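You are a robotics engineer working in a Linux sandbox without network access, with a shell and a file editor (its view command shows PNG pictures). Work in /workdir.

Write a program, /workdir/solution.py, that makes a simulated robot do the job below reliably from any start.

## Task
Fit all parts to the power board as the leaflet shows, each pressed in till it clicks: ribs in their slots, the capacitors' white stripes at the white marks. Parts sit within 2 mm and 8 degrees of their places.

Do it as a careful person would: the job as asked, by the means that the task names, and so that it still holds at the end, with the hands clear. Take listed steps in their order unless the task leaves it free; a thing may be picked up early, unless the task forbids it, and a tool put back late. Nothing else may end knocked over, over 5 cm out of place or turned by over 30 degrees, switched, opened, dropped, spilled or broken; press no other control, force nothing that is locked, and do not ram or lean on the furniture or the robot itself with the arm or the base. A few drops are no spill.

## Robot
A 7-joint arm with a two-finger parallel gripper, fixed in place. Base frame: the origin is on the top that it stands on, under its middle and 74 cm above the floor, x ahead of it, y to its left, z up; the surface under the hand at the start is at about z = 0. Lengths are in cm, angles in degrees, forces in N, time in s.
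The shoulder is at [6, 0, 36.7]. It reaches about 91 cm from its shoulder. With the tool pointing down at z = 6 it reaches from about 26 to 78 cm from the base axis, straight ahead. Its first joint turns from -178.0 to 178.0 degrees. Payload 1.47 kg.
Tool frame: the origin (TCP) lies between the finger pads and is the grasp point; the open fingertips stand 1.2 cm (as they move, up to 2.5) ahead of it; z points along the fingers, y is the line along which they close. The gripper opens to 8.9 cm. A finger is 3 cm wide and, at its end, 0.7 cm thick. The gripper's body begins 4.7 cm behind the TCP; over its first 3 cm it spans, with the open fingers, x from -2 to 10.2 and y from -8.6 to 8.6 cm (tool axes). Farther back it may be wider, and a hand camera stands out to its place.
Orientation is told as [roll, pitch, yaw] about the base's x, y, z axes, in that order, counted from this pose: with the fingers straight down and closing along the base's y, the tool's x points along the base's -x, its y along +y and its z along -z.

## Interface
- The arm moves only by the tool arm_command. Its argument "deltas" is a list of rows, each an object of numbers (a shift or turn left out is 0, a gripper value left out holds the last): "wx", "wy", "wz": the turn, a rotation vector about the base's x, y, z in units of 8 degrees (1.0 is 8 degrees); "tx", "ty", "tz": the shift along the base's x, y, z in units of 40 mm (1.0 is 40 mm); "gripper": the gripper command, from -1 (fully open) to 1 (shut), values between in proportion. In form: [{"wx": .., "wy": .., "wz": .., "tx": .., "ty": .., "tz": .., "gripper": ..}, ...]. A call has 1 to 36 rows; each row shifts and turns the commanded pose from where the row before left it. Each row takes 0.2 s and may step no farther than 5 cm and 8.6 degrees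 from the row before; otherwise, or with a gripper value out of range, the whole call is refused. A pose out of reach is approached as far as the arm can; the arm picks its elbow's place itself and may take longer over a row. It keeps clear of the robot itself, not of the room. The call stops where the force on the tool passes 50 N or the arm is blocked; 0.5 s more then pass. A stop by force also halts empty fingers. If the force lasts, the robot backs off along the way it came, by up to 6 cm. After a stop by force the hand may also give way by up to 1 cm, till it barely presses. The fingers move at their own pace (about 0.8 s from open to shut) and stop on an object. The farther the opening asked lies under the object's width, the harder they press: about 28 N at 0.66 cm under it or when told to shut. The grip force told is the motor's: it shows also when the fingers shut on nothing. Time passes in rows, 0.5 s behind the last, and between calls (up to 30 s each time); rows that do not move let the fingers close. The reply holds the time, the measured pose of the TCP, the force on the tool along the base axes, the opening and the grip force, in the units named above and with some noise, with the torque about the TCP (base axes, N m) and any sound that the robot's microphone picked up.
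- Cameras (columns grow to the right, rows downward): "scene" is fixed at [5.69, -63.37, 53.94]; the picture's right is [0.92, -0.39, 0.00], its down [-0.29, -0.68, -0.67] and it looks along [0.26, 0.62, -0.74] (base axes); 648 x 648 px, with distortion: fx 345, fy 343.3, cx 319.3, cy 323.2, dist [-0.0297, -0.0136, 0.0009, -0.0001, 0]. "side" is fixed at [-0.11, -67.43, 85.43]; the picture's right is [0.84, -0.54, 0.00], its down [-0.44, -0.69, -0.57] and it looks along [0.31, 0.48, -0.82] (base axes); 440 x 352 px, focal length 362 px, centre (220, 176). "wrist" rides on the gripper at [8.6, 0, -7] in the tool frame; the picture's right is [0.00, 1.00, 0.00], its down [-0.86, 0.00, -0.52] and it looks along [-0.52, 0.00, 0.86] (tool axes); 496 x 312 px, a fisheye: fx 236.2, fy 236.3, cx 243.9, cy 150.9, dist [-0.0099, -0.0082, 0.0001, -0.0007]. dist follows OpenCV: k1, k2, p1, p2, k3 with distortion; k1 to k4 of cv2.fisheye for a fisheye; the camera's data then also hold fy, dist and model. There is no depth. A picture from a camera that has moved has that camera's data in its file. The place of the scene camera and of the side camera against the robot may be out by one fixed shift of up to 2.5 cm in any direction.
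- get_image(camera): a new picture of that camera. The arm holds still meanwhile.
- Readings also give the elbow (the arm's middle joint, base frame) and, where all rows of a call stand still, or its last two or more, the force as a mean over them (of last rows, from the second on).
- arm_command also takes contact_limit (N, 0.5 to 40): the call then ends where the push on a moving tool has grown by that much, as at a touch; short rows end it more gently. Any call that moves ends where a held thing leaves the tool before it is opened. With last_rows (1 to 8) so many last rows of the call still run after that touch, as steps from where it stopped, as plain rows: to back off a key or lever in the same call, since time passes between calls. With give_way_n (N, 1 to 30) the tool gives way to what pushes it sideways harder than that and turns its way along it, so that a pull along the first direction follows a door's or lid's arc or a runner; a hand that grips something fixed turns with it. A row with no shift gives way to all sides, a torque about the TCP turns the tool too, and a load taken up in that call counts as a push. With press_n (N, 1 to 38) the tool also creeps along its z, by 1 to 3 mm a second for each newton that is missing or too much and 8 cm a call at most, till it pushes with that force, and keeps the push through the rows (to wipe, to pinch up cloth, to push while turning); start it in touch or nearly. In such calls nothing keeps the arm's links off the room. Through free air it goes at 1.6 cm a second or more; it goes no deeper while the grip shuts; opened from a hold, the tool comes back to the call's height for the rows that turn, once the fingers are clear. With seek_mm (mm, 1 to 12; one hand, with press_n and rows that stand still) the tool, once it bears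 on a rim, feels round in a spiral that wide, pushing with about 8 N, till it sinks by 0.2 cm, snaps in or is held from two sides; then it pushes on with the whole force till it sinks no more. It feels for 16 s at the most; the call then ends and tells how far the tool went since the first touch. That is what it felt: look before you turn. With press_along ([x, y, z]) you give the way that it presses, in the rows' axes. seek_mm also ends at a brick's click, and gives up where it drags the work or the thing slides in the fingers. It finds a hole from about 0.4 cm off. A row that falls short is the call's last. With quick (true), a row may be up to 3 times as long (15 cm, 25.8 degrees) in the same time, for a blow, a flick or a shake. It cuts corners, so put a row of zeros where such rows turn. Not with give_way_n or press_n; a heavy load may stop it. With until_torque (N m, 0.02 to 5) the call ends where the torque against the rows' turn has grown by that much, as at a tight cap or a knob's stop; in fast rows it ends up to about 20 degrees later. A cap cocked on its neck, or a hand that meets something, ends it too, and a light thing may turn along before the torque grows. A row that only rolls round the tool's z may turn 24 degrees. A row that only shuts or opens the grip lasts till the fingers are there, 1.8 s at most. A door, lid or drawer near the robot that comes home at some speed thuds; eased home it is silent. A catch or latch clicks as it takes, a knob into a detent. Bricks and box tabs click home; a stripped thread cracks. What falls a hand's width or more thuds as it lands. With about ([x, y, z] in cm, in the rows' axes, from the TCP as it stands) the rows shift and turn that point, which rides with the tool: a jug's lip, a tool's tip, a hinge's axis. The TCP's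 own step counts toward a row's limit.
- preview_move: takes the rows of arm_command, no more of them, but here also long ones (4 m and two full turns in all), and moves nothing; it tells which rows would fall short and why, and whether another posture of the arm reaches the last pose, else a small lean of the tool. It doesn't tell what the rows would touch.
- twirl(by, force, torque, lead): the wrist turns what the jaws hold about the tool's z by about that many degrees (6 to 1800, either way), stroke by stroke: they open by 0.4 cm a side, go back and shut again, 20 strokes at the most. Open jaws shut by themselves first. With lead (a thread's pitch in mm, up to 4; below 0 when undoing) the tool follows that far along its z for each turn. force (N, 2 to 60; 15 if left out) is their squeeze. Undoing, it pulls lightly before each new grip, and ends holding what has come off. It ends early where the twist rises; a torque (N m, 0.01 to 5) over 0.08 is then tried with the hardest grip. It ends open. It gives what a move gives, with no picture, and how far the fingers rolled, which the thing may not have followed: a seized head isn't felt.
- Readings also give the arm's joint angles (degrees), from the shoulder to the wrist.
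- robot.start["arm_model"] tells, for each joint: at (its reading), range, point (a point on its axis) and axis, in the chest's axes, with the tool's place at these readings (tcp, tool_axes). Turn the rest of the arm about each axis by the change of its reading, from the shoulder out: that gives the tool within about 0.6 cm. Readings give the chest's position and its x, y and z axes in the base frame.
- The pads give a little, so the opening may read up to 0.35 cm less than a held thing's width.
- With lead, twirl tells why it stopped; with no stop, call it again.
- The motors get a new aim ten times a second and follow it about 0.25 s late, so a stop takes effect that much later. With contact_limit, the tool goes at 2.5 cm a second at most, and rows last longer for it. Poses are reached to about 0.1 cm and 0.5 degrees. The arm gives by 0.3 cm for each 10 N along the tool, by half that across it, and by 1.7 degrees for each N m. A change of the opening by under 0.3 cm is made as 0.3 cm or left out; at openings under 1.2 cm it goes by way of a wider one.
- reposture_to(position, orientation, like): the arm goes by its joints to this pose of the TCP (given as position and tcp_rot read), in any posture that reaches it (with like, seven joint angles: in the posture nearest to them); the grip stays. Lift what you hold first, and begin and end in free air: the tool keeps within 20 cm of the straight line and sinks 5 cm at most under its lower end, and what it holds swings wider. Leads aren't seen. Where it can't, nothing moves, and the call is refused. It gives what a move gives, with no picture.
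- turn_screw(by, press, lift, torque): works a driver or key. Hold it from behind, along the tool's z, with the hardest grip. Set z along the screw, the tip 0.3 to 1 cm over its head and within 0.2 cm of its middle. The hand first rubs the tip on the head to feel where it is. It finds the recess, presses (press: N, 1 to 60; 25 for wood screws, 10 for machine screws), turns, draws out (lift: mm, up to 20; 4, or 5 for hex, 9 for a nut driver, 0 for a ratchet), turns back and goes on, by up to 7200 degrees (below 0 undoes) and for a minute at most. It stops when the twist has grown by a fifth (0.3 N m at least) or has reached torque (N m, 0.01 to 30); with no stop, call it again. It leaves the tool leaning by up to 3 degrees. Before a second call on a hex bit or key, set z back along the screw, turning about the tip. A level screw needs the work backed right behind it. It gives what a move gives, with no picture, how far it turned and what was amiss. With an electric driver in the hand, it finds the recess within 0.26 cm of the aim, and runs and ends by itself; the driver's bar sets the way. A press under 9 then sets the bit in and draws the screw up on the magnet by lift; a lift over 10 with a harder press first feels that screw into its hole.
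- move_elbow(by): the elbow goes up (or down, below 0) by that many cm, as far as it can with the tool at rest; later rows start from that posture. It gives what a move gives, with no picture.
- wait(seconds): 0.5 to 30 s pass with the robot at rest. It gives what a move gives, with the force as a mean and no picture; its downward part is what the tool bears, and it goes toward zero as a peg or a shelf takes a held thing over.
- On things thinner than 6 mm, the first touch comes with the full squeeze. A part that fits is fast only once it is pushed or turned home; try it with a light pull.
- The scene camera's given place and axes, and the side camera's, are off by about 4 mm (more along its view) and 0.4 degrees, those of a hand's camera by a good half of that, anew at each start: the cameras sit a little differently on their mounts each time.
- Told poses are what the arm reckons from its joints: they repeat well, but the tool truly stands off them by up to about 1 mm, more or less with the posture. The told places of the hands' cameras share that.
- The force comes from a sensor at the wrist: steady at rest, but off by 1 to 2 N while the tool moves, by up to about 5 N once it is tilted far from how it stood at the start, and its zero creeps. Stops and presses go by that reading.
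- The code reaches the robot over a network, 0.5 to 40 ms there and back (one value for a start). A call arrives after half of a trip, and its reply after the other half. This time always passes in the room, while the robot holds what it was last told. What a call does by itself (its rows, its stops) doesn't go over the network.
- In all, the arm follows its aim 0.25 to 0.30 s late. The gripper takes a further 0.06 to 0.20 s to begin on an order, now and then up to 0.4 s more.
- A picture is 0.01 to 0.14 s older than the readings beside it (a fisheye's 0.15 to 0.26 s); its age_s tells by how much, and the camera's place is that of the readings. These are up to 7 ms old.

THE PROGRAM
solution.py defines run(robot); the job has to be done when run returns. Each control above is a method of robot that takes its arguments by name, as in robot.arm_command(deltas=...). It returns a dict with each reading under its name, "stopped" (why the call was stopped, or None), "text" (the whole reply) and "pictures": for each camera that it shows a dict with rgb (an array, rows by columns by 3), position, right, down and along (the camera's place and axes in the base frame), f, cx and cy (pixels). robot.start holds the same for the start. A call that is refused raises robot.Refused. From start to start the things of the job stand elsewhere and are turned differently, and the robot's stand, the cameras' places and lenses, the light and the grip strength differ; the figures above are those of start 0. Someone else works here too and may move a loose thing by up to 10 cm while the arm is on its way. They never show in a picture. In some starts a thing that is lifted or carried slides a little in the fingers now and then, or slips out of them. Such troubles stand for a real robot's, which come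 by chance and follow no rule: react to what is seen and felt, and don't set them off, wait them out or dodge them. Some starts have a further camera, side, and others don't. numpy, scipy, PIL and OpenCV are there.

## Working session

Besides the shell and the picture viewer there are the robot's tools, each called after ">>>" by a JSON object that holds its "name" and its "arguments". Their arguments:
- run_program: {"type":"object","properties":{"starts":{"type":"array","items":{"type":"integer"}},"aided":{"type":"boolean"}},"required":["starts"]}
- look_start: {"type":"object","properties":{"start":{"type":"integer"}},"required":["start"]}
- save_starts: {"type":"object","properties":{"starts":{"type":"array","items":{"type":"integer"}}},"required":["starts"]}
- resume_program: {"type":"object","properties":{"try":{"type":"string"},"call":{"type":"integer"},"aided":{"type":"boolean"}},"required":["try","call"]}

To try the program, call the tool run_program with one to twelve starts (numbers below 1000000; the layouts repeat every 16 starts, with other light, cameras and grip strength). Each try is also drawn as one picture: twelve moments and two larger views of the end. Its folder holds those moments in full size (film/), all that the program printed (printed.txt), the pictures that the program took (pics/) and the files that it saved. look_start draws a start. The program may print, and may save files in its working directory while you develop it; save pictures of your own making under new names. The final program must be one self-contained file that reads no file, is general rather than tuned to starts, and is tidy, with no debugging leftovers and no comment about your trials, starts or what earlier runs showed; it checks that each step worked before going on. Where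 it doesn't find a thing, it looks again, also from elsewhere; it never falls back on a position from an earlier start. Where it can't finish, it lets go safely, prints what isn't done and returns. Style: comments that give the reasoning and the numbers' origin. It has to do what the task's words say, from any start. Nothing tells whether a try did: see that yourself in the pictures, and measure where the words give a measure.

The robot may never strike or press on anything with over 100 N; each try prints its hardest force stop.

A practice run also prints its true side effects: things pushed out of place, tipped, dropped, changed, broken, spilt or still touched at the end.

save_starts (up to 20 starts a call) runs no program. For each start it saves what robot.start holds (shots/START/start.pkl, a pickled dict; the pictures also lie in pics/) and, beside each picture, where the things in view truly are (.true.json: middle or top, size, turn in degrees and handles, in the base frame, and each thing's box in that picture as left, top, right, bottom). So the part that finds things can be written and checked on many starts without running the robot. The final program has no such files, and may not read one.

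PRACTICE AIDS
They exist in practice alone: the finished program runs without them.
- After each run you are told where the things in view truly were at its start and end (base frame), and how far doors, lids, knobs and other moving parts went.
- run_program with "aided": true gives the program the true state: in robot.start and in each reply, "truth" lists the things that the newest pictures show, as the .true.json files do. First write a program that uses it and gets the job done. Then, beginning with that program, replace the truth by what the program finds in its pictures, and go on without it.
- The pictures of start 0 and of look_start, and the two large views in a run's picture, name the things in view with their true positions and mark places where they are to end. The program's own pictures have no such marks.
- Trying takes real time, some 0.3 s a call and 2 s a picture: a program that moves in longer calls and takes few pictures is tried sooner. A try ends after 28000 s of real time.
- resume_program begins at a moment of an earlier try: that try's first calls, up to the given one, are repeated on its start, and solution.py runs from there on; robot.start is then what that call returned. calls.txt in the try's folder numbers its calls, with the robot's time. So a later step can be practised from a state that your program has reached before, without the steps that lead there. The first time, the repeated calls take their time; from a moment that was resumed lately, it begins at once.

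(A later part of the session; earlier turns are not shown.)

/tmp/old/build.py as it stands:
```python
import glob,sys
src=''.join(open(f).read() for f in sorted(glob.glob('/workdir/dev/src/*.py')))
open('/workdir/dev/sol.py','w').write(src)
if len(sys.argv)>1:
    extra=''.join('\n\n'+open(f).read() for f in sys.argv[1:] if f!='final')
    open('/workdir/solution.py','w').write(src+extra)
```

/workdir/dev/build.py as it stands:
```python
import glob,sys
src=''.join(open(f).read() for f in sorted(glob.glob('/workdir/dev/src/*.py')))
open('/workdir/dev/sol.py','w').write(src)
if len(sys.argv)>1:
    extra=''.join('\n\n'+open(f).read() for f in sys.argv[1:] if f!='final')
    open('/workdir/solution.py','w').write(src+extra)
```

```bash
cd /workdir/dev; cat src/70_job.py; cat src/60_hand.py
```

```text
# ------------------------------------------------------------------------------ job

REACH = 95      # the fingertips get 93 from the shoulder, and a part's end is 2 nearer than its middle


class Job:
    def __init__(self, robot):
        self.arm = Arm(robot)
        self.bench = Bench(self.arm, Eye(self.arm))
        self.planner, self.hand = Planner(self.bench), Hand(self.bench)

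    def examine(self, place, radius=9):
        try:
            self.bench.examine(place, radius)
        except Trouble as trouble:
            print("No close look:", trouble)

    def lead(self, kind):
        """The likeliest blob for a kind of part that hasn't been examined, or None.
        What has been taken for another kind counts as a faint one, unless a nest bears that out."""
        bench, centre = self.bench, self.bench.places[BOARD][:3, 3]
        alike = [Blob(part.kind.hue, part.T[:3, 3], 0.15) for part in bench.loose()
                 if part.kind is not kind and not bench.nest_at(part.T[:3, 3], [part.kind])]
        blobs = [blob for blob in bench.blobs + alike if blob.hue == kind.hue and across(blob.place, centre) < OURS - 2
                 and np.linalg.norm(blob.place - self.arm.chain.shoulder) < REACH
                 and all(across(blob.place, place) > 3 for place in bench.examined)]

        def promise(blob):
            """What lies far off or stands high is more likely another job's; shade in a fixture looks black."""
            far = across(blob.place, centre)
            foreign = far / 200 + max(far - 44, 0) / 20 + max(blob.place[2] - 3.5, 0) / 10
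            shade = blob.hue == "black" and bool(bench.nest_at(blob.place, KINDS) or bench.over_board(blob.place))
            looks = sum(across(blob.place, place) < 3 for place in bench.examined_before)
            return blob.strength - foreign - 0.2 * (shade + looks)

        return max(blobs, default=None, key=promise)

    def wedged(self, kind):
        """Plain blobs for a kind of part that a close look couldn't make out, and that lie against something."""
        bench = self.bench
        return [blob for blob in bench.blobs if blob.hue == kind.hue and blob.strength > 0.4
                and across(blob.place, bench.places[BOARD][:3, 3]) < 40
                and any(across(blob.place, place) < 3 for place in bench.examined)
                and bench.room(without=[blob]).height(blob.place, 3) > 0]

    def shove(self, thing, place):
        """Slide a part or blob to where it can be got at, and look at it anew; tells whether it could."""
        bench, planner = self.bench, self.planner
        room = bench.room(without=[thing] + [blob for blob in bench.blobs if across(blob.place, place) < 2.5])
        foot = place * [1, 1, 0]
        top = carry(thing.T, thing.kind.points)[:, 2].max() if isinstance(thing, Part) else 2 * place[2]
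        slide = drag = planner.drag(foot, room)
        if not drag or across(place, self.arm.chain.shoulder) < 65:
            raised = room.height(place, 1.0) > 0
            slide = planner.push(foot, room, top) or raised and planner.push(place, room) or drag
        if slide:
            self.hand.slide(slide)
            bench.parts = [part for part in bench.parts if part is not thing]
            bench.blobs = [blob for blob in bench.blobs if blob is not thing] + [Blob("black", slide.end, 1)]
            self.examine(slide.end)
        return bool(slide)

    def choose(self, socket):
        """The best move towards filling a socket. It looks on while what it knows is awkward."""
        bench, kind, vain, shoves, searches = self.bench, socket.kind, 0, 0, 0
        for _ in range(30):
            parts = [part for part in bench.loose() if part.kind is kind]
            moves = list(filter(None, (self.planner.next_move(part, socket) for part in parts)))
            # What has fallen on the board is in the way, and goes first.
            move = min(moves, default=None,
                       key=lambda m: m.cost + 2 * (not m.part.sure) - 20 * bench.over_board(m.part.T[:3, 3]))
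            missing = sum(s.kind is kind for s in BOARD.sockets) - sum(part.kind is kind for part in bench.parts)
            blob = self.lead(kind)
            if not parts and shoves < 2 and any(self.shove(thing, thing.place) for thing in self.wedged(kind)):
                shoves += 1
            elif missing > 0 and blob and vain < 4 and (move is None or move.cost > 11 and blob.real):
                self.examine(blob.place)
                vain += sum(part.kind is kind for part in bench.loose()) <= len(parts)
            elif move and move.part.studied:
                return move
            elif move:
                move.part.studied = True
                self.examine(move.part.T[:3, 3])
            elif parts:
                move = self.make_room(parts, socket)
                if move:
                    return move
                if shoves > 5 or not any(self.shove(part, part.T[:3, 3]) for part in parts):
                    self.examine(parts[0].T[:3, 3])
                    raise Trouble("the fingers can't get at it")
                shoves += 1
            elif searches < 2:
                bench.search()
                self.examine(carry(bench.places[BOARD], 4 * Z), 15)
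                vain, searches = 0, searches + 1
            else:
                break
        raise Trouble("it's nowhere to be seen")

    def make_room(self, parts, socket):
        """A move that takes a neighbour out of the way of one of these parts, or None."""
        bench = self.bench
        for part in parts:
            place = part.T[:3, 3]
            dubious = [blob for blob in bench.blobs if across(blob.place, place) < 6
                       or blob.strength < (0.45 if blob.hue == "black" else 0.3)]       # shade looks black
            move = self.planner.next_move(part, socket, dubious)
            if move:
                return move
            for other in sorted(bench.loose(), key=lambda other: across(other.T[:3, 3], place))[1:]:
                if across(other.T[:3, 3], place) < 9 and self.planner.next_move(part, socket, [other]):
                    move = self.planner.lay_aside(other, bench.room(without=[other]))
                    if move:
                        return move
        return None

    def fill(self, socket):
        """Move after move till the socket holds its part; gives that part."""
        hand, stuck = self.hand, 0
        for _ in range(20):
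            move = None
            try:
                move = self.choose(socket)
                hand.take(move)
                if move.goal.final:
                    hand.insert(move.goal)
                    return move.part
                hand.set_down(move.goal)
            except Trouble as trouble:
                print(f"{socket.kind.name}: {trouble}")
                stuck += move is None
                if stuck > 3:
                    break
                if move:
                    self.recover(move, isinstance(trouble, Moved))
        raise Trouble(f"the {socket.kind.name} can't be fitted")

    def empty_hand(self):
        """Put what is held where it's safe, let go, and rise."""
        arm, hand, part = self.arm, self.hand, self.hand.part
        if hand.holds():
            arm.glide(shifted(arm.tool, 2 * Z), pace=0.5, contact_limit=10, rest=1)
            for goal in itertools.islice(self.planner.parkings(part, hand.hold, hand.origin), 3):
                try:
                    hand.set_down(goal)
                except Trouble as trouble:
                    print("Can't put it there:", trouble)
                if not hand.holds():
                    break
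            else:
                arm.glide(shifted(arm.tool, -arm.tool[2, 3] * Z), pace=0.5, contact_limit=3)
        if hand.part:
            part.T = arm.tool @ hand.hold
            part.T[2, 3] = min(self.bench.room().height(part.T[:3, 3]), 3) + part.kind.half.min()
        hand.let_go()

    def recover(self, move, moved):
        """Empty the hand and look at what has become of the part; at the whole table,
        if a block may have been moved."""
        bench, part, held = self.bench, move.part, self.hand.part
        touched = not part.studied
        if touched or not moved:
            self.planner.failed.append(((self.hand.origin.T if held else part.T) @ move.G, move.width))
        self.empty_hand()
        part.sure, part.studied = part.sure and not touched, False
        self.examine(part.T[:3, 3], 12.5)
        if moved and (held or part not in bench.parts and bench.nest_at(part.T[:3, 3], [part.kind])):
            bench.search()

    def align_stripe(self, part):
        """Check a seated capacitor's stripe against the mark, and turn it if it's over 3.5 degrees off."""
        bench, seat = self.bench, part.T
        for _ in range(4):
            try:
                part.T = bench.read_stripe(part)
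                if apart(part.T, seat)[1] < 3.5:
                    return
                move = self.planner.seat(part, part.socket, bench.room(without=[part]))
                if move:
                    self.hand.twist(move)
            except Trouble as trouble:
                print("capacitor:", trouble)
                self.hand.let_go()

    def inspect(self):
        """See that every part is still home; feel for those that don't show it plainly."""
        bench, views = self.bench, []
        for place in carry(bench.places[BOARD], [(-5, 0, 4), (5, 0, 4), (0, 0, 4)]):
            views.append(bench.eye.look_at(place, bench.room(), views, distances=(22, 27)))
        for part in [part for part in bench.parts if part.socket]:
            fit = bench.refit(part, views, 0.3)
            doubtful = fit.share > FITS + 0.15 or apart(fit.T, part.T)[0] > 0.3 or lean(fit.T[:3, 2]) > 3
            if doubtful and not self.hand.press_home(part):
                part.socket, part.sure, part.studied = None, False, False

    def empty_sockets(self):
        return [socket for socket in BOARD.sockets if all(part.socket is not socket for part in self.bench.parts)]

    def run(self):
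        self.bench.survey()
        for _ in range(3):
            for socket in self.empty_sockets():
                part = self.fill(socket)
                if part.kind is CAPACITOR:
                    self.align_stripe(part)
            self.inspect()
            if not self.empty_sockets():
                break

    def finish(self):
        """Leave the hand empty and clear, and tell what isn't done."""
        self.empty_hand()
        self.arm.glide(shifted(self.arm.aim, 8 * Z))
        left = [socket.kind.name for socket in self.empty_sockets()]
        print("Not fitted: " + ", ".join(left) if left else "All parts are fitted.")


def run(robot):
    job = Job(robot)
    try:
        job.run()
    except (Trouble, robot.Refused) as trouble:
        print("Stopped:", trouble)
    job.finish()


# ------------------------------------------------------------------------- handling

class Hand:
    """Takes, carries, sets down and presses. hold: the held part's pose in the tool frame.
    doubt: by how much its height may be off, once it has slid. origin: where it was taken from.
    share: how badly it fitted the last picture."""

    def __init__(self, bench):
        self.bench, self.arm, self.eye = bench, bench.arm, bench.eye
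        self.part = self.hold = self.width = self.doubt = self.origin = self.share = None

    def holds(self):
        return self.part is not None and self.arm.width > max(0.5 * self.width, self.width - 0.6)

    def last_look(self, part):
        """The shift to where the part is seen from just over it; it may have been moved meanwhile."""
        view, others = self.eye.snap(), self.bench.solids(without=part)
        matches = watching([view], part.kind, part.T, others, 0.05, 0.6)
        if not matches:
            return 0 * Z
        fit = align(matches, part.T, CLOSING_IN, (part.T, UNTURNED))
        shift, aside = weighed(view, part.T[:3, 3], fit.T[:3, 3], np.diag([0.15, 0.15, 0.04]) ** 2)
        # A part in its place gives a share under 0.55 and lies under 0.4 aside. One that
        # has been found there again after such a doubt just shows badly from here.
        lenience = 0.15 * part.doubted
        if fit.share > 0.6 + lenience or fit.edges < 0.38 - lenience or aside > 0.45 + lenience:
            part.doubted += 1
            raise Moved("it isn't where it was")
        standing = part.kind in TERMINALS and lean(part.T[:3, 2]) < 20
        if standing and screws_seen([view], part.kind, fit.T, others) < -0.05:
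            raise Trouble("it stands on its head")
        return shift * [1, 1, 0]

    def grasp(self, move):
        arm, bench, part = self.arm, self.bench, move.part
        tool = part.T @ move.G
        rise = rise_from(part, tool)
        arm.opening = opening_for(move.width, move.margin)
        arm.travel(shifted(tool, rise), bench.room())
        part.T = shifted(part.T, self.last_look(part))
        tool = part.T @ move.G
        arm.must(arm.glide(shifted(tool, 0.8 * rise), rest=3))
        arm.zero, part.studied = arm.force, False
        if arm.glide(tool, pace=0.5, contact_limit=6, rest=1):
            raise Trouble("the fingers met something")
        arm.settle(tool)
        arm.set_opening(max(move.width - 1.1, 0))      # that's the full squeeze, but they can't slam shut
        if abs(arm.width - move.width) > 0.3 + 0.03 * move.width:
            gripped = arm.width
            arm.set_opening(max(opening_for(move.width, move.margin), gripped + 0.4))
            raise Trouble(f"the grip is {gripped:.2f} wide, not {move.width:.2f}")
        # The pads centre it and square it up; what is off in their plane stays so.
        planned, axis = inverse(move.G), move.G[2, :3] * (part.kind is CAPACITOR)
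        off = offset(inverse(arm.tool) @ part.T, planned)
        bench.parts.remove(part)
        self.part, self.width, self.doubt, self.share = part, arm.width, 0, 1
        self.set_hold(nudged(planned, off * [1, 0, 1, 0, 1, 0] + np.r_[0, 0, 0, axis * (axis @ off[3:])]))

    def take(self, move):
        """Grasp and lift. What leans in its nest is straightened first, or it may jam and lift the block."""
        arm, part = self.arm, move.part
        self.grasp(move)
        nest, axis = self.bench.nest_at(part.T[:3, 3], [part.kind]), part.T[:3, 2]
        if nest and 4 < lean(axis) < 20 and part.T[2, 3] < nest.T[2, 3] + 0.4:
            pivot = pose(carry(part.T, (0.7 * part.kind.depth - part.kind.half[2]) * Z))    # just under the rim
            righting = pivot @ pose(rotation=turn(unit(np.cross(axis, Z)), lean(axis))) @ inverse(pivot)
            if not arm.follow(line(arm.aim, righting @ arm.aim, swing=4), contact_limit=10, rest=1):
                part.T = righting @ part.T
        self.origin, low = nest or Goal(part.T), arm.aim
        self.origin.T = part.T
        limit = 35 if self.origin.fixture is BOARD else 14      # a socket grips, and the board is fixed
        arm.must(arm.glide(shifted(low, 2.4 * Z), pace=0.4, contact_limit=limit, rest=3))
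        if (arm.zero - arm.force)[2] > 2:       # a part weighs under 1 N, a block 4
            arm.glide(low, pace=0.4, rest=1)
            self.let_go()
            raise Moved("the block comes along with it")

    def set_hold(self, hold):
        self.hold, self.arm.load = hold, carry(hold, self.part.kind.points)

    def check_hold(self, view):
        """See how the part sits in the fingers: it may have slid down or tipped in the pads' plane.
        A single picture easily mistakes how it's tipped, so only a clear gain counts for that."""
        if not self.holds():
            raise Trouble("it has slipped out")
        kind, tool = self.part.kind, self.arm.tool
        T, axes, up = tool @ self.hold, tool[:3, :3], way_out(tool)
        matches = watching([view], kind, T, self.bench.solids(), 0.05, 2.4)
        starts = [shifted(T, -slide * up) for slide in (0, 0.7, 1.4, 2.1)]
        fit = min((align(matches, start, CLOSING_IN, (start, UNTURNED)) for start in starts),
                  key=lambda fit: fit.left + 0.5 * np.sum(np.cross(up, (fit.T - T)[:3, 3]) ** 2))
        tipped = align(matches, fit.T, CLOSING_IN, (fit.T, belief([0.5, 0.5, 0.5, 0.05, 15, 0.05], axes)))
        rotation = T[:3, :3]
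        if apart(tipped.T, T)[1] > 10 and tipped.left < 0.8 * fit.left:
            fit, rotation = tipped, tipped.T[:3, :3]
        before, self.share = self.share, fit.share
        if fit.share > max(FITS, before + 0.3):
            raise Trouble("it has been wrenched round in the fingers")
        gripped = axes @ np.diag([0.12, 0.02, 0.12]) ** 2 @ axes.T
        shift, aside = weighed(view, T[:3, 3], fit.T[:3, 3], gripped)
        slide = weighed(view, T[:3, 3], fit.T[:3, 3], 3 * gripped + np.outer(up, up))[0]
        slid = aside > 0.28 and slide @ up < -0.25
        # A slide must explain the picture clearly better than any shift at the old height does.
        as_high = belief([0.2, 0.2, 0.005, 0.05, 0.05, 0.05])
        mistaken = slid and fit.left > 0.88 * align(matches, T, CLOSING_IN, (T, as_high)).left
        # A card shows only its edge, which tells less than the look before the grasp did.
        if fit.share < FITS + 0.12 and not mistaken and (slid or kind not in CARDS):
            self.set_hold(inverse(tool) @ pose(T[:3, 3] + (slide if slid else shift), rotation))
            self.doubt = max(self.doubt, 0.4 * slid)

    def check_socket(self, view, goal):
        """The goal as this picture shows it, which cancels the arm's own error at this posture."""
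        place, at = self.bench.places[goal.fixture], goal.socket.floor[:3, 3]
        near = Model(goal.fixture.frame + [solid for socket in goal.fixture.sockets
                                           if across(socket.floor[:3, 3], at) < 7.5 for solid in socket.solids])
        others = self.bench.solids(without=goal.fixture) + moved(self.part.kind.solids, self.arm.tool @ self.hold)
        match = Match(view, near, place, others, slack=1)
        steady = belief([0.15, 0.15, 0.03, 0.05, 0.05, 0.3])
        fit, other = (align([match], T, CLOSING_IN[1:], (T, steady), edges_only=True)
                      for T in (place, match.slid_into_place(place, 0.8)))
        fit = other if other.edges > fit.edges + 0.04 else fit
        if goal.fixture is not BOARD and fit.edges < 0.3:       # in its place it gives over 0.4
            raise Moved("the block isn't where it was")
        T = fit.T @ inverse(place) @ goal.T
        return shifted(goal.T, (T - goal.T)[:3, 3] * [1, 1, 0])

    def approach(self, goal):
        """Bring the part down on its goal till it touches; gives the goal's pose as seen from there."""
        arm, room = self.arm, self.bench.room()
        rim = goal.socket.kind.depth if goal.socket else 0
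        arm.travel(shifted(goal.T, (rim + 1.5) * Z) @ inverse(self.hold), room)
        for _ in range(3):
            view, before, arm.zero = self.eye.snap(), self.hold, arm.force
            self.check_hold(view)
            T = self.check_socket(view, goal) if goal.socket else goal.T
            shift, tip = apart(self.hold, before)
            if shift < 0.3 and tip < 4:
                break
            arm.must(arm.glide(shifted(T, (rim + 1.5) * Z) @ inverse(self.hold), rest=1))
        if not room.takes_hand((T @ inverse(self.hold))[None], self.width, self.width + 0.3, 0)[0]:
            raise Trouble("the way it sits in the fingers leaves them no room")
        over = shifted(T, (rim + 0.5) * Z) @ inverse(self.hold)
        if not arm.glide(over, pace=0.4, contact_limit=4, rest=1):
            arm.settle(over)
            arm.glide(shifted(arm.aim, -(rim + 1.3) * Z), pace=0.15, contact_limit=3)
        if not self.holds():
            raise Trouble("it has slipped out")
        return T

    def height_over(self, T):
        return (self.arm.tool @ self.hold)[2, 3] - T[2, 3]

    def works_in(self, T, force, width):
        """Whether a part that has touched a socket gets inside: pushed straight, else by feeling
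        round, width mm wide. Inside, it rests on the catch, at most 0.7 over its seat."""
        arm, clicks, touched = self.arm, self.arm.clicks, self.height_over(T)
        arm.press(force)
        low_enough = np.clip(touched - 0.3, 0.4 - self.doubt, 0.72 + self.doubt)
        inside = arm.clicks > clicks or self.height_over(T) < low_enough
        if not inside:
            sank = "sank" in (arm.press(force, seek_mm=width) or "")
            inside = arm.clicks > clicks or self.height_over(T) < (1.0 if sank else 0.72) + self.doubt * sank
        arm.press(1)
        return inside

    def enter(self, goal):
        """Bring the part into its socket or nest, or on to the table; gives the goal's true pose.
        A block stands loose, and a hard push or a wide spiral would drag it along."""
        arm, kind, clicks = self.arm, self.part.kind, self.arm.clicks
        for force, width in ((14, 3), (14, 5), (14, 7)) if goal.final else ((6, 2), (6, 3), (6, 3)):
            T = self.approach(goal)
            # It touches too early if it has slid down in the fingers unseen.
            self.doubt = np.clip(self.height_over(T) - kind.depth, self.doubt, 0.8)
            if not goal.final and self.height_over(T) < (0.7 if goal.socket else 2.5):
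                return T
            if goal.socket and (arm.clicks > clicks or self.works_in(T, force, width)):
                return T
            arm.must(arm.glide(shifted(arm.aim, (kind.depth + 1 - self.height_over(T)) * Z), pace=0.5))
        raise Trouble("it doesn't go down there")

    def set_down(self, goal):
        part = self.part
        part.T = self.enter(goal)
        # A part that was misread touches down too early or too late. What stands flat stays
        # as it's put; in a nest it may lean, and on its side it may roll.
        part.sure &= abs(self.height_over(part.T)) < 0.3
        part.studied = part.sure and goal.T[2, 2] > 0.99 and not goal.socket
        part.doubted = 0
        self.let_go()

    def let_go(self):
        """Open as far as there is room, and rise."""
        arm, rise = self.arm, 5 * way_out(self.arm.tool)
        if self.part:
            rise = rise_from(self.part, arm.tool)
            margin = margins_at(self.bench.room(), arm.tool[None], np.round([arm.width], 1))[0]
            arm.set_opening(opening_for(arm.width, margin))
            self.bench.parts.append(self.part)
        self.part = arm.load = None
        arm.glide(shifted(arm.aim, rise), pace=0.8, rest=1)

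    def insert(self, goal):
        """Into the board's socket, and home. At 25 to 33 N a part slides in the grip; what
        needs more is pressed with the fingertips, unless it's out of line: it may rest on the
        rim, and if it slipped off that, the stiff fingertips would slam it down."""
        arm, part, clicks = self.arm, self.part, self.arm.clicks
        T = self.enter(goal)
        in_line = across((arm.tool @ self.hold)[:3, 3], T[:3, 3]) < 0.25
        if arm.clicks == clicks:
            arm.bear_down(38, (T @ inverse(self.hold))[2, 3] - 0.15)
        part.T = self.bench.places[BOARD] @ goal.socket.seat
        self.let_go()
        if arm.clicks == clicks and not (in_line and self.press_home(part)):
            raise Trouble("it doesn't go home")
        part.socket = goal.socket

    def press_home(self, part):
        """Press on its top with the shut fingertips (a card's edge must lie across their seam).
        Tells whether it's home: it clicks, or its top is felt to be where it belongs."""
        arm, room, clicks = self.arm, self.bench.room(without=[part]), self.arm.clicks
        top = carry(part.T, part.kind.half[2] * Z)
        yaws = (90, 270, 60, 120, 240, 300) if part.kind in CARDS else range(0, 360, 30)
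        tools = np.array([pose(top + tip_reach(0) * Z, part.T[:3, :3] @ turn(Z, yaw) @ DOWN) for yaw in yaws])
        costs = tightness(margins_at(room, tools, np.zeros(len(tools))))
        costs += [arm.chain.best(tool, room, arm.joints)[1] for tool in tools]
        tool = tools[costs.argmin()]
        arm.set_opening(0)
        arm.travel(shifted(tool, 1.8 * Z), self.bench.room())
        arm.settle(shifted(tool, 1.8 * Z))
        arm.zero = arm.force
        touched = arm.glide(shifted(arm.aim, -2.2 * Z), pace=0.2, contact_limit=3)
        there = touched and arm.tool[2, 3] < tool[2, 3] + 0.8       # on its catch or lower
        if there:
            arm.bear_down(38, tool[2, 3] - 0.4)
        home = there and (arm.clicks > clicks or abs(arm.tool[2, 3] - tool[2, 3]) < 0.25)
        arm.glide(shifted(arm.aim, 3 * Z), pace=0.8, rest=1)
        return home

    def slide(self, slide):
        arm = self.arm
        arm.set_opening(slide.opening)
        arm.travel(shifted(slide.first, 5 * Z), self.bench.room())
        if not arm.glide(slide.first, pace=0.5, contact_limit=4, rest=1):
            arm.set_opening(0)
            arm.glide(slide.last, pace=0.5, contact_limit=14, rest=1)
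            arm.set_opening(slide.opening)
        back = unit((slide.first - slide.last)[:3, 3]) * (not slide.opening)        # off what has been pushed
        arm.glide(shifted(arm.aim, 6 * Z + back), pace=1.0, rest=1)

    def twist(self, move):
        """Turn a capacitor in its socket."""
        part = move.part
        self.grasp(move)
        part.T = pose(part.T[:3, 3], move.goal.T[:3, :3])
        self.arm.must(self.arm.follow(line(self.arm.aim, part.T @ inverse(self.hold), swing=2), rest=2))
        part.T = move.goal.T
        self.let_go()
```

```bash
cd /workdir/dev; cat src/50_bench.py
```

```text
# ---------------------------------------------------------------------------- bench

# The robot's own stand, its foot and the pole on the stand (from the scene camera).
STAND = [box((-15, 14.3), (-13.4, 22), (0, 10.5), BLACK), tube(6, 0, (0, 30), 7.5, WHITE),
         tube(-12, 17, (0, 90), 6, BLACK)]
# Places to look over, in the board's frame: along it, and further round where that isn't enough.
ALONG = [(-30, 3, 0), (-11, -7, 0), (11, -7, 0), (30, 3, 0)]
ROUND = [(38, 14, 0), (25, -22, 0), (0, -25, 0), (-30, -22, 0), (-38, 16, 0)]
BEYOND = (58, 5, 0)     # from over the board, the fingers hide the foot of the next job's leaflet
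OURS = 55       # no part lies further than this from the board's middle


class Goal:
    """Where a part is to go: on the table or into a fixture's socket. final: to be pressed home."""

    def __init__(self, T, cost=0.0, fixture=None, socket=None, final=False):
        self.T, self.cost, self.fixture, self.socket, self.final = T, cost, fixture, socket, final


class Bench:
    """What is known of the table and the things on it."""

    def __init__(self, arm, eye):
        self.arm, self.eye = arm, eye
        self.places, self.leaflets, self.wall = {}, [], []
        self.parts, self.blobs = [], []
        self.examined, self.examined_before = [], []        # places, since the last look round and before it
        self.table = self.bare = self.clutter = None        # two masks and a height, over PLAN

    def solids(self, without=None):
        """What may hide a thing in a picture."""
        fixtures = [moved(fixture.solids, T) for fixture, T in self.places.items() if fixture is not without]
        parts = [moved(part.kind.solids, part.T) for part in self.parts if part is not without]
        return sum(fixtures + parts, STAND[:1] + self.leaflets)

    def room(self, without=()):
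        """What the hand must keep clear of. Till the leaflets are found they may be anywhere."""
        if self.clutter is None:
            return Room(STAND + [tube(6, 0, (0, 27), 95, WHITE)])
        fixtures = [moved(fixture.hull, T) for fixture, T in self.places.items()]
        parts = [moved(part.kind.solids, part.T) for part in self.parts if part not in without]
        # Over the board's own green and black, a faint blob is as a rule only the board.
        blobs = [blob.solid for blob in self.blobs if blob.real and blob not in without
                 and (blob.strength > 0.45 or not self.over_board(blob.place))]
        return Room(sum(fixtures + parts, STAND + self.leaflets + self.wall + blobs), self.clutter)

    def over_board(self, place):
        return np.all(np.abs(carry(inverse(self.places[BOARD]), place)[:2]) < (13.4, 8.1))

    def loose(self):
        return [part for part in self.parts if not part.socket]

    def nest_at(self, place, kinds):
        """The nest or socket at a place, for one of these kinds, or None."""
        nests = (Goal(T @ socket.seat, 0, fixture, socket) for fixture, T in self.places.items()
                 for socket in fixture.sockets if socket.kind in kinds)
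        return next((nest for nest in nests if across(nest.T[:3, 3], place) < 1.3), None)

    def find_board(self):
        """Swing round the robot, nearest first, till a picture shows the board."""
        shoulder, room = self.arm.chain.shoulder, self.room()
        here = heading(self.arm.tool[:3, 3] - shoulder)
        for radius in (38, 52):
            for azimuth in sorted(range(-105, 106, 35), key=lambda a: abs(a - here)):
                place = shoulder * [1, 1, 0] + turn(Z, azimuth) @ X * radius
                view = self.eye.overlook(place, room, furthest=48)
                view.gain = TABLE[1] / np.percentile(view.rgb[..., 1], 70)
                board, _, agreement = find_fixture(BOARD, [view], across(PLAN, place) < 28)
                if agreement > 0.38:        # the board gives 0.5 and more, other things under 0.3
                    self.eye.gain = table_gain([view], board)
                    return board
        raise Trouble("the board isn't to be seen")

    def overlook(self, board, places):
        """A picture of each of a row of places; it begins at the row's nearer end."""
        places, room = carry(board, places), self.room()
        way = 1 if across(places[0], self.arm.tool[:3, 3]) < across(places[-1], self.arm.tool[:3, 3]) else -1
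        return [self.eye.overlook(place, room) for place in places[::way]][::way]

    def survey(self):
        """Find the board, the leaflets, the blocks and where parts seem to be. The camera's
        mount is measured now, while the board is bare and so just like its model."""
        board = self.find_board()
        *views, beyond = self.overlook(board, [*ALONG, BEYOND])
        self.eye.gain = table_gain(views, board)
        for view in [*views, beyond]:
            view.gain = self.eye.gain
        nearest = sorted(views, key=lambda view: apart(view.T, board)[0])[:2]
        self.places[BOARD] = board = levelled(fit_fixture(BOARD, nearest, board)[0].T)
        leaflets = [T for T, contrast in find_leaflets([*views, beyond], board) if contrast > 0.2]
        self.leaflets = [solid for T in leaflets for solid in moved(LEAFLET, T)]
        # The leaflets stand with their backs to a wall.
        back = max([carry(inverse(board), T[:3, 3])[1] for T in leaflets] + [12]) + 19.5
        self.wall = moved([box(110, (back, back + 8), (0, 90), WHITE)], board)
        self.take_stock(views)      # roughly, to keep clear of things
        close, room = [], self.room()
        for x in (-5, 5, 5, -5):
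            close.append(self.eye.look_at(carry(board, (x, 0, 3)), room, close, distances=(22, 27)))
        self.places = {BOARD: self.eye.calibrate(close, board, self.solids(without=BOARD))}
        for view in views + close:
            view.T = view.told @ self.eye.mount
        blocks = self.take_stock(views)
        self.blobs = self.sightings(views + close, board[:3, 3], OURS)
        for block in blocks:
            self.examine_block(block)

    def search(self):
        """Look over the whole table again, for something that isn't where it was or is missing."""
        for block in self.take_stock(self.overlook(self.places[BOARD], ALONG + ROUND)):
            self.examine_block(block)

    def take_stock(self, views):
        """Find the table, blobs and blocks in views from above; gives the blocks in new places."""
        board, fresh = self.places[BOARD], []
        x, y, _ = np.moveaxis(carry(inverse(board), PLAN), -1, 0)
        beside = (np.abs(x) < 45) & (y > -28) & (y < 18) & ((np.abs(x) > 18) | (y < -13))
        # In its place a block scores well over these; the two share one plate, so the plainer goes last.
        for block, enough in ((CARD_BLOCK, 0.8), (RING_BLOCK, 0.65)):
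            T, likeness, agreement = find_fixture(block, views, beside, self.solids(without=block))
            known = block in self.places and np.all(np.less(apart(T, self.places[block]), (0.6, 3)))
            if likeness + agreement > enough and not known:
                self.places[block] = T
                fresh.append(block)
            if block in self.places:
                beside &= across(PLAN, self.places[block][:3, 3]) > 12
        self.map_table(views)
        self.blobs = self.sightings(views, board[:3, 3], OURS)
        self.examined, self.examined_before = [], self.examined_before + self.examined
        # Another job's things begin 38 cm from the board. The furthest are tall, and as grey as the table.
        far = across(PLAN, board[:3, 3])
        self.clutter = np.where(far > OURS, 10, 4.5 * ((far > 38) & ~self.bare))
        for T, radius in [(T, 13) for T in self.places.values()] + [(part.T, 5) for part in self.parts]:
            self.clutter[across(PLAN, T[:3, 3]) < radius] = 0
        return fresh

    def map_table(self, views):
        """The table is the hull of its larger bare patches."""
        self.bare = bare_table(views)
        regions, _ = ndimage.label(self.bare)
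        sizes = np.bincount(regions.ravel()) * PLAN_CELL ** 2
        self.bare &= sizes[regions] > 150
        self.table = np.zeros(self.bare.shape, np.uint8)
        if self.bare.any():
            cv2.fillConvexPoly(self.table, cv2.convexHull(cv2.findNonZero(np.uint8(self.bare))), 1)

    def sightings(self, views, centre, radius):
        def unreadable(hue):        # from afar, the board's sockets and their shade run together
            return self.leaflets + (moved(BOARD.frame, self.places[BOARD]) if hue == "black" and radius == OURS else [])

        return [blob for blob in sightings(views, self.solids(), unreadable, centre, radius)
                if across(blob.place, centre) < radius - 1 and self.table[plan_cell(blob.place)]]

    def examine_block(self, block):
        views, room, centre = [], self.room(), carry(self.places[block], 2 * Z)
        for _ in range(3):
            views.append(self.eye.look_at(centre, room, views, distances=(21, 26, 31)))
        self.places[block] = levelled(fit_fixture(block, views, self.places[block], self.solids(without=block))[0].T)
        self.digest(views, centre, 14)
        self.places[block] = levelled(fit_fixture(block, views, self.places[block], self.solids(without=block))[0].T)
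        for part in self.loose():
            if block is CARD_BLOCK and across(part.T[:3, 3], centre) < 9 and part.sure and lean(part.T[:3, 2]) < 1:
                part.studied = True

    def examine(self, place, radius):
        """Look at a place from three sides, and from more while a part there is in doubt.
        What has only been seen from further off may have been misread, and is made out anew."""
        self.examined.append(place)
        for part in self.loose():
            part.sure &= across(part.T[:3, 3], place) > 2.5
        views, room, ends = [], self.room(), ()
        for count in range(1, 7):
            views.append(self.eye.look_at(place, room, views, sides=ends, within=44))
            if count >= 3:
                self.digest(views[-4:], place, radius)
                there = [part for part in self.loose() if across(part.T[:3, 3], place) < 2.5]
                unknown = [blob for blob in self.blobs if blob.real and across(blob.place, place) < 2.5]
                if all(part.sure for part in there) and (there or not unknown or count > 3):
                    break
                # Which way round a part lies shows best at its ends.
                ends = [sign * part.T[:3, 2] for part in there if lean(part.T[:3, 2]) > 45 for sign in (-1, 1)]
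        self.clutter[bare_table(views) & (across(PLAN, place) < 14) & (self.clutter < 10)] = 0
        for part in there:
            part.studied = True
            if part.kind is CAPACITOR and lean(part.T[:3, 2]) < 20:
                part.T = self.read_stripe(part)

    def read_stripe(self, part):
        """An upright capacitor's pose, with its turn taken from a picture that faces the stripe."""
        facing, views = part.T[:3, :3] @ unit(Z - Y), []
        spinning = belief([0.3, 0.3, 0.3, 0.05, 0.05, 30], part.T[:3, :3])
        starts = [part.T @ pose(yaw=yaw) for yaw in (0, -25, 25)]
        for _ in range(3):
            views.append(self.eye.look_at(part.T[:3, 3], self.room(), views, sides=[facing], within=18))
            matches = watching(views[-1:], CAPACITOR, part.T, self.solids(without=part), 0.05, 0.5)
            fit = min((align(matches, T, CLOSING_IN[1:], (T, spinning)) for T in starts), key=lambda fit: fit.left)
            if fit.share < FITS:
                return pose(part.T[:3, 3], fit.T[:3, :3])
        raise Trouble("the capacitor's stripe can't be made out")

    def digest(self, views, centre, radius):
        """Bring what is known round a place up to date with close views of it."""
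        doubtful, tried = [], []
        for part in self.loose():
            if across(part.T[:3, 3], centre) < radius - 1:
                fit = self.refit(part, views, 0.5) if part.sure else None
                if fit is None or fit.share > FITS and fit.area > 8 or apart(fit.T, part.T)[0] > 0.7:
                    self.parts.remove(part)
                    doubtful.append(part)
                elif fit.share < FITS:
                    part.T = fit.T
        for _ in range(3):
            blobs, found = self.sightings(views, centre, radius), []
            for blob in blobs:
                blob.real = blob.strength > (0.36 if blob.hue == "black" else 0.15)     # seen close, parts give more
                # On the board a part may hardly show, so there a faint blob counts where one has fallen.
                fallen = blob.strength > 0.1 and self.over_board(blob.place) and any(
                    part.kind.hue == blob.hue and across(part.T[:3, 3], blob.place) < 6 for part in doubtful)
                if (blob.real or fallen) and all(across(blob.place, place) > 2 for place in tried):
                    part = self.make_out(blob, views, doubtful)
                    tried.append(blob.place if part is None else part.T[:3, 3])
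                    if part is not None:
                        self.parts.append(part)
                        found.append(part)
            for part in found:      # each fits better once its neighbours are known
                part.T = self.refit(part, views, 0.3).T
                self.clutter[across(PLAN, part.T[:3, 3]) < 5] = 0
            if not found:
                break
        for part in doubtful:       # in a socket of its own colour, a part makes no plain blob
            if self.over_board(part.T[:3, 3]) and all(apart(part.T, other.T)[0] > 2 for other in self.parts):
                fit = self.refit_cocked(part, views)
                if fit.share + apart(fit.T, part.T)[0] / 10 < FITS + 0.1 and fit.area > 6:
                    self.parts.append(Part(part.kind, fit.T, True))
        self.blobs = blobs + [blob for blob in self.blobs if across(blob.place, centre) > radius - 1
                              and all(across(blob.place, part.T[:3, 3]) > 2 for part in self.loose())]

    def make_out(self, blob, views, doubtful):
        """The part that a blob is, or None. A nest there says what to try first, and the
        parts that were thought to be there are tried too."""
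        kinds, others = [kind for kind in KINDS if kind.hue == blob.hue], self.solids()
        views = [view for view in views if view.inside(view.project(blob.place), 25)]
        if len(views) < 2:
            return None
        nest = self.nest_at(blob.place, kinds)
        before = [(part.kind, part.T) for part in doubtful
                  if part.kind in kinds and across(part.T[:3, 3], blob.place) < 2]
        readings = [recognise(views, [nest.socket.kind], [(nest.socket.kind, nest.T)], others)] if nest else []
        dim = blob.hue == "black" and self.over_board(blob.place)       # a fit finds its way only from close by
        for rests, way in itertools.product((RESTING, TUMBLED) if dim else (RESTING,), (Outline, Match)):
            if not any(share < FITS for _, share in readings):
                guesses = rough_guesses(views, kinds, blob.place, others, way, rests) + before
                readings.append(recognise(views, kinds, guesses, others, dim))
        part, share = min(readings, key=lambda reading: reading[1])
        apart_from_all = all(apart(part.T, other.T)[0] > 1.2 for other in self.parts)
        return part if share < FITS + 0.07 and apart_from_all else None

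    def refit(self, part, views, doubt):
        """Fit a part that is within about doubt cm of its pose; level, if it rests flat."""
        matches = watching(views, part.kind, part.T, self.solids(without=part), 0.06, doubt + 0.2)
        prior = belief(doubt * np.array([1, 1, 1, 15, 15, 15]))
        fit = align(matches, part.T, (1, 1, 0.5, 0, 0, 0), (part.T, prior))
        nest = self.nest_at(fit.T[:3, 3], [part.kind])
        level = steadied(part.kind, fit.T, nest.socket.floor[2, 3] if nest else 0)
        return fit if level is None else align(matches, level, (0, 0, 0), (level, FLAT + belief([1, 1, 1, 9, 9, 9])))

    def refit_cocked(self, part, views):
        """Fit a part that hasn't gone home: it may stand too high, or lean any way about its foot."""
        foot = pose(-part.kind.half[2] * Z)
        leaning = [part.T @ foot @ pose(0.6 * Z, turn(axis, 20)) @ inverse(foot) for axis in (X, -X, Y, -Y)]
        matches = watching(views, part.kind, part.T, self.solids(), 0.08, 1.5)
        best = improve([(part.kind, T) for T in [part.T, *leaning]], matches, CLOSING_IN)[0][1]
        return self.refit(Part(part.kind, best.T, True), views, 0.3)

    def spots(self, room, near, count=3):
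        """Places on the bare table, with room round them, that the arm reaches with ease and by a short way."""
        free = self.bare & (room.height(PLAN) == 0)
        space = ndimage.distance_transform_edt(free) * PLAN_CELL
        costs = np.abs(across(PLAN, self.arm.chain.shoulder) - 46) / 10 + np.maximum(8 - space, 0) / 2
        far = across(PLAN, self.places[BOARD][:3, 3])       # further off, the table isn't well known
        costs += far / 40 + np.maximum(across(PLAN, near) - 15, 0) / 20 + 100 * ((space < 3.5) | (far > 38))
        costs += np.maximum(carry(inverse(self.places[BOARD]), PLAN)[..., 1], 0) / 10     # towards the leaflets
        spots = []
        while len(spots) < count and costs.min() < 100:
            spots.append((PLAN.reshape(-1, 3)[costs.argmin()], costs.min()))
            costs[across(PLAN, spots[-1][0]) < 10] = 100
        return spots
```

```bash
cd /workdir/dev; cp -r src src_bak21; awk 'length>120' src/*.py; python3 build.py xlog.py; python3 -c "import ast;ast.parse(open('/workdir/solution.py').read())"; ls ../runs | tail -3
```

```text
034_start126
035_start115
036_start115
```

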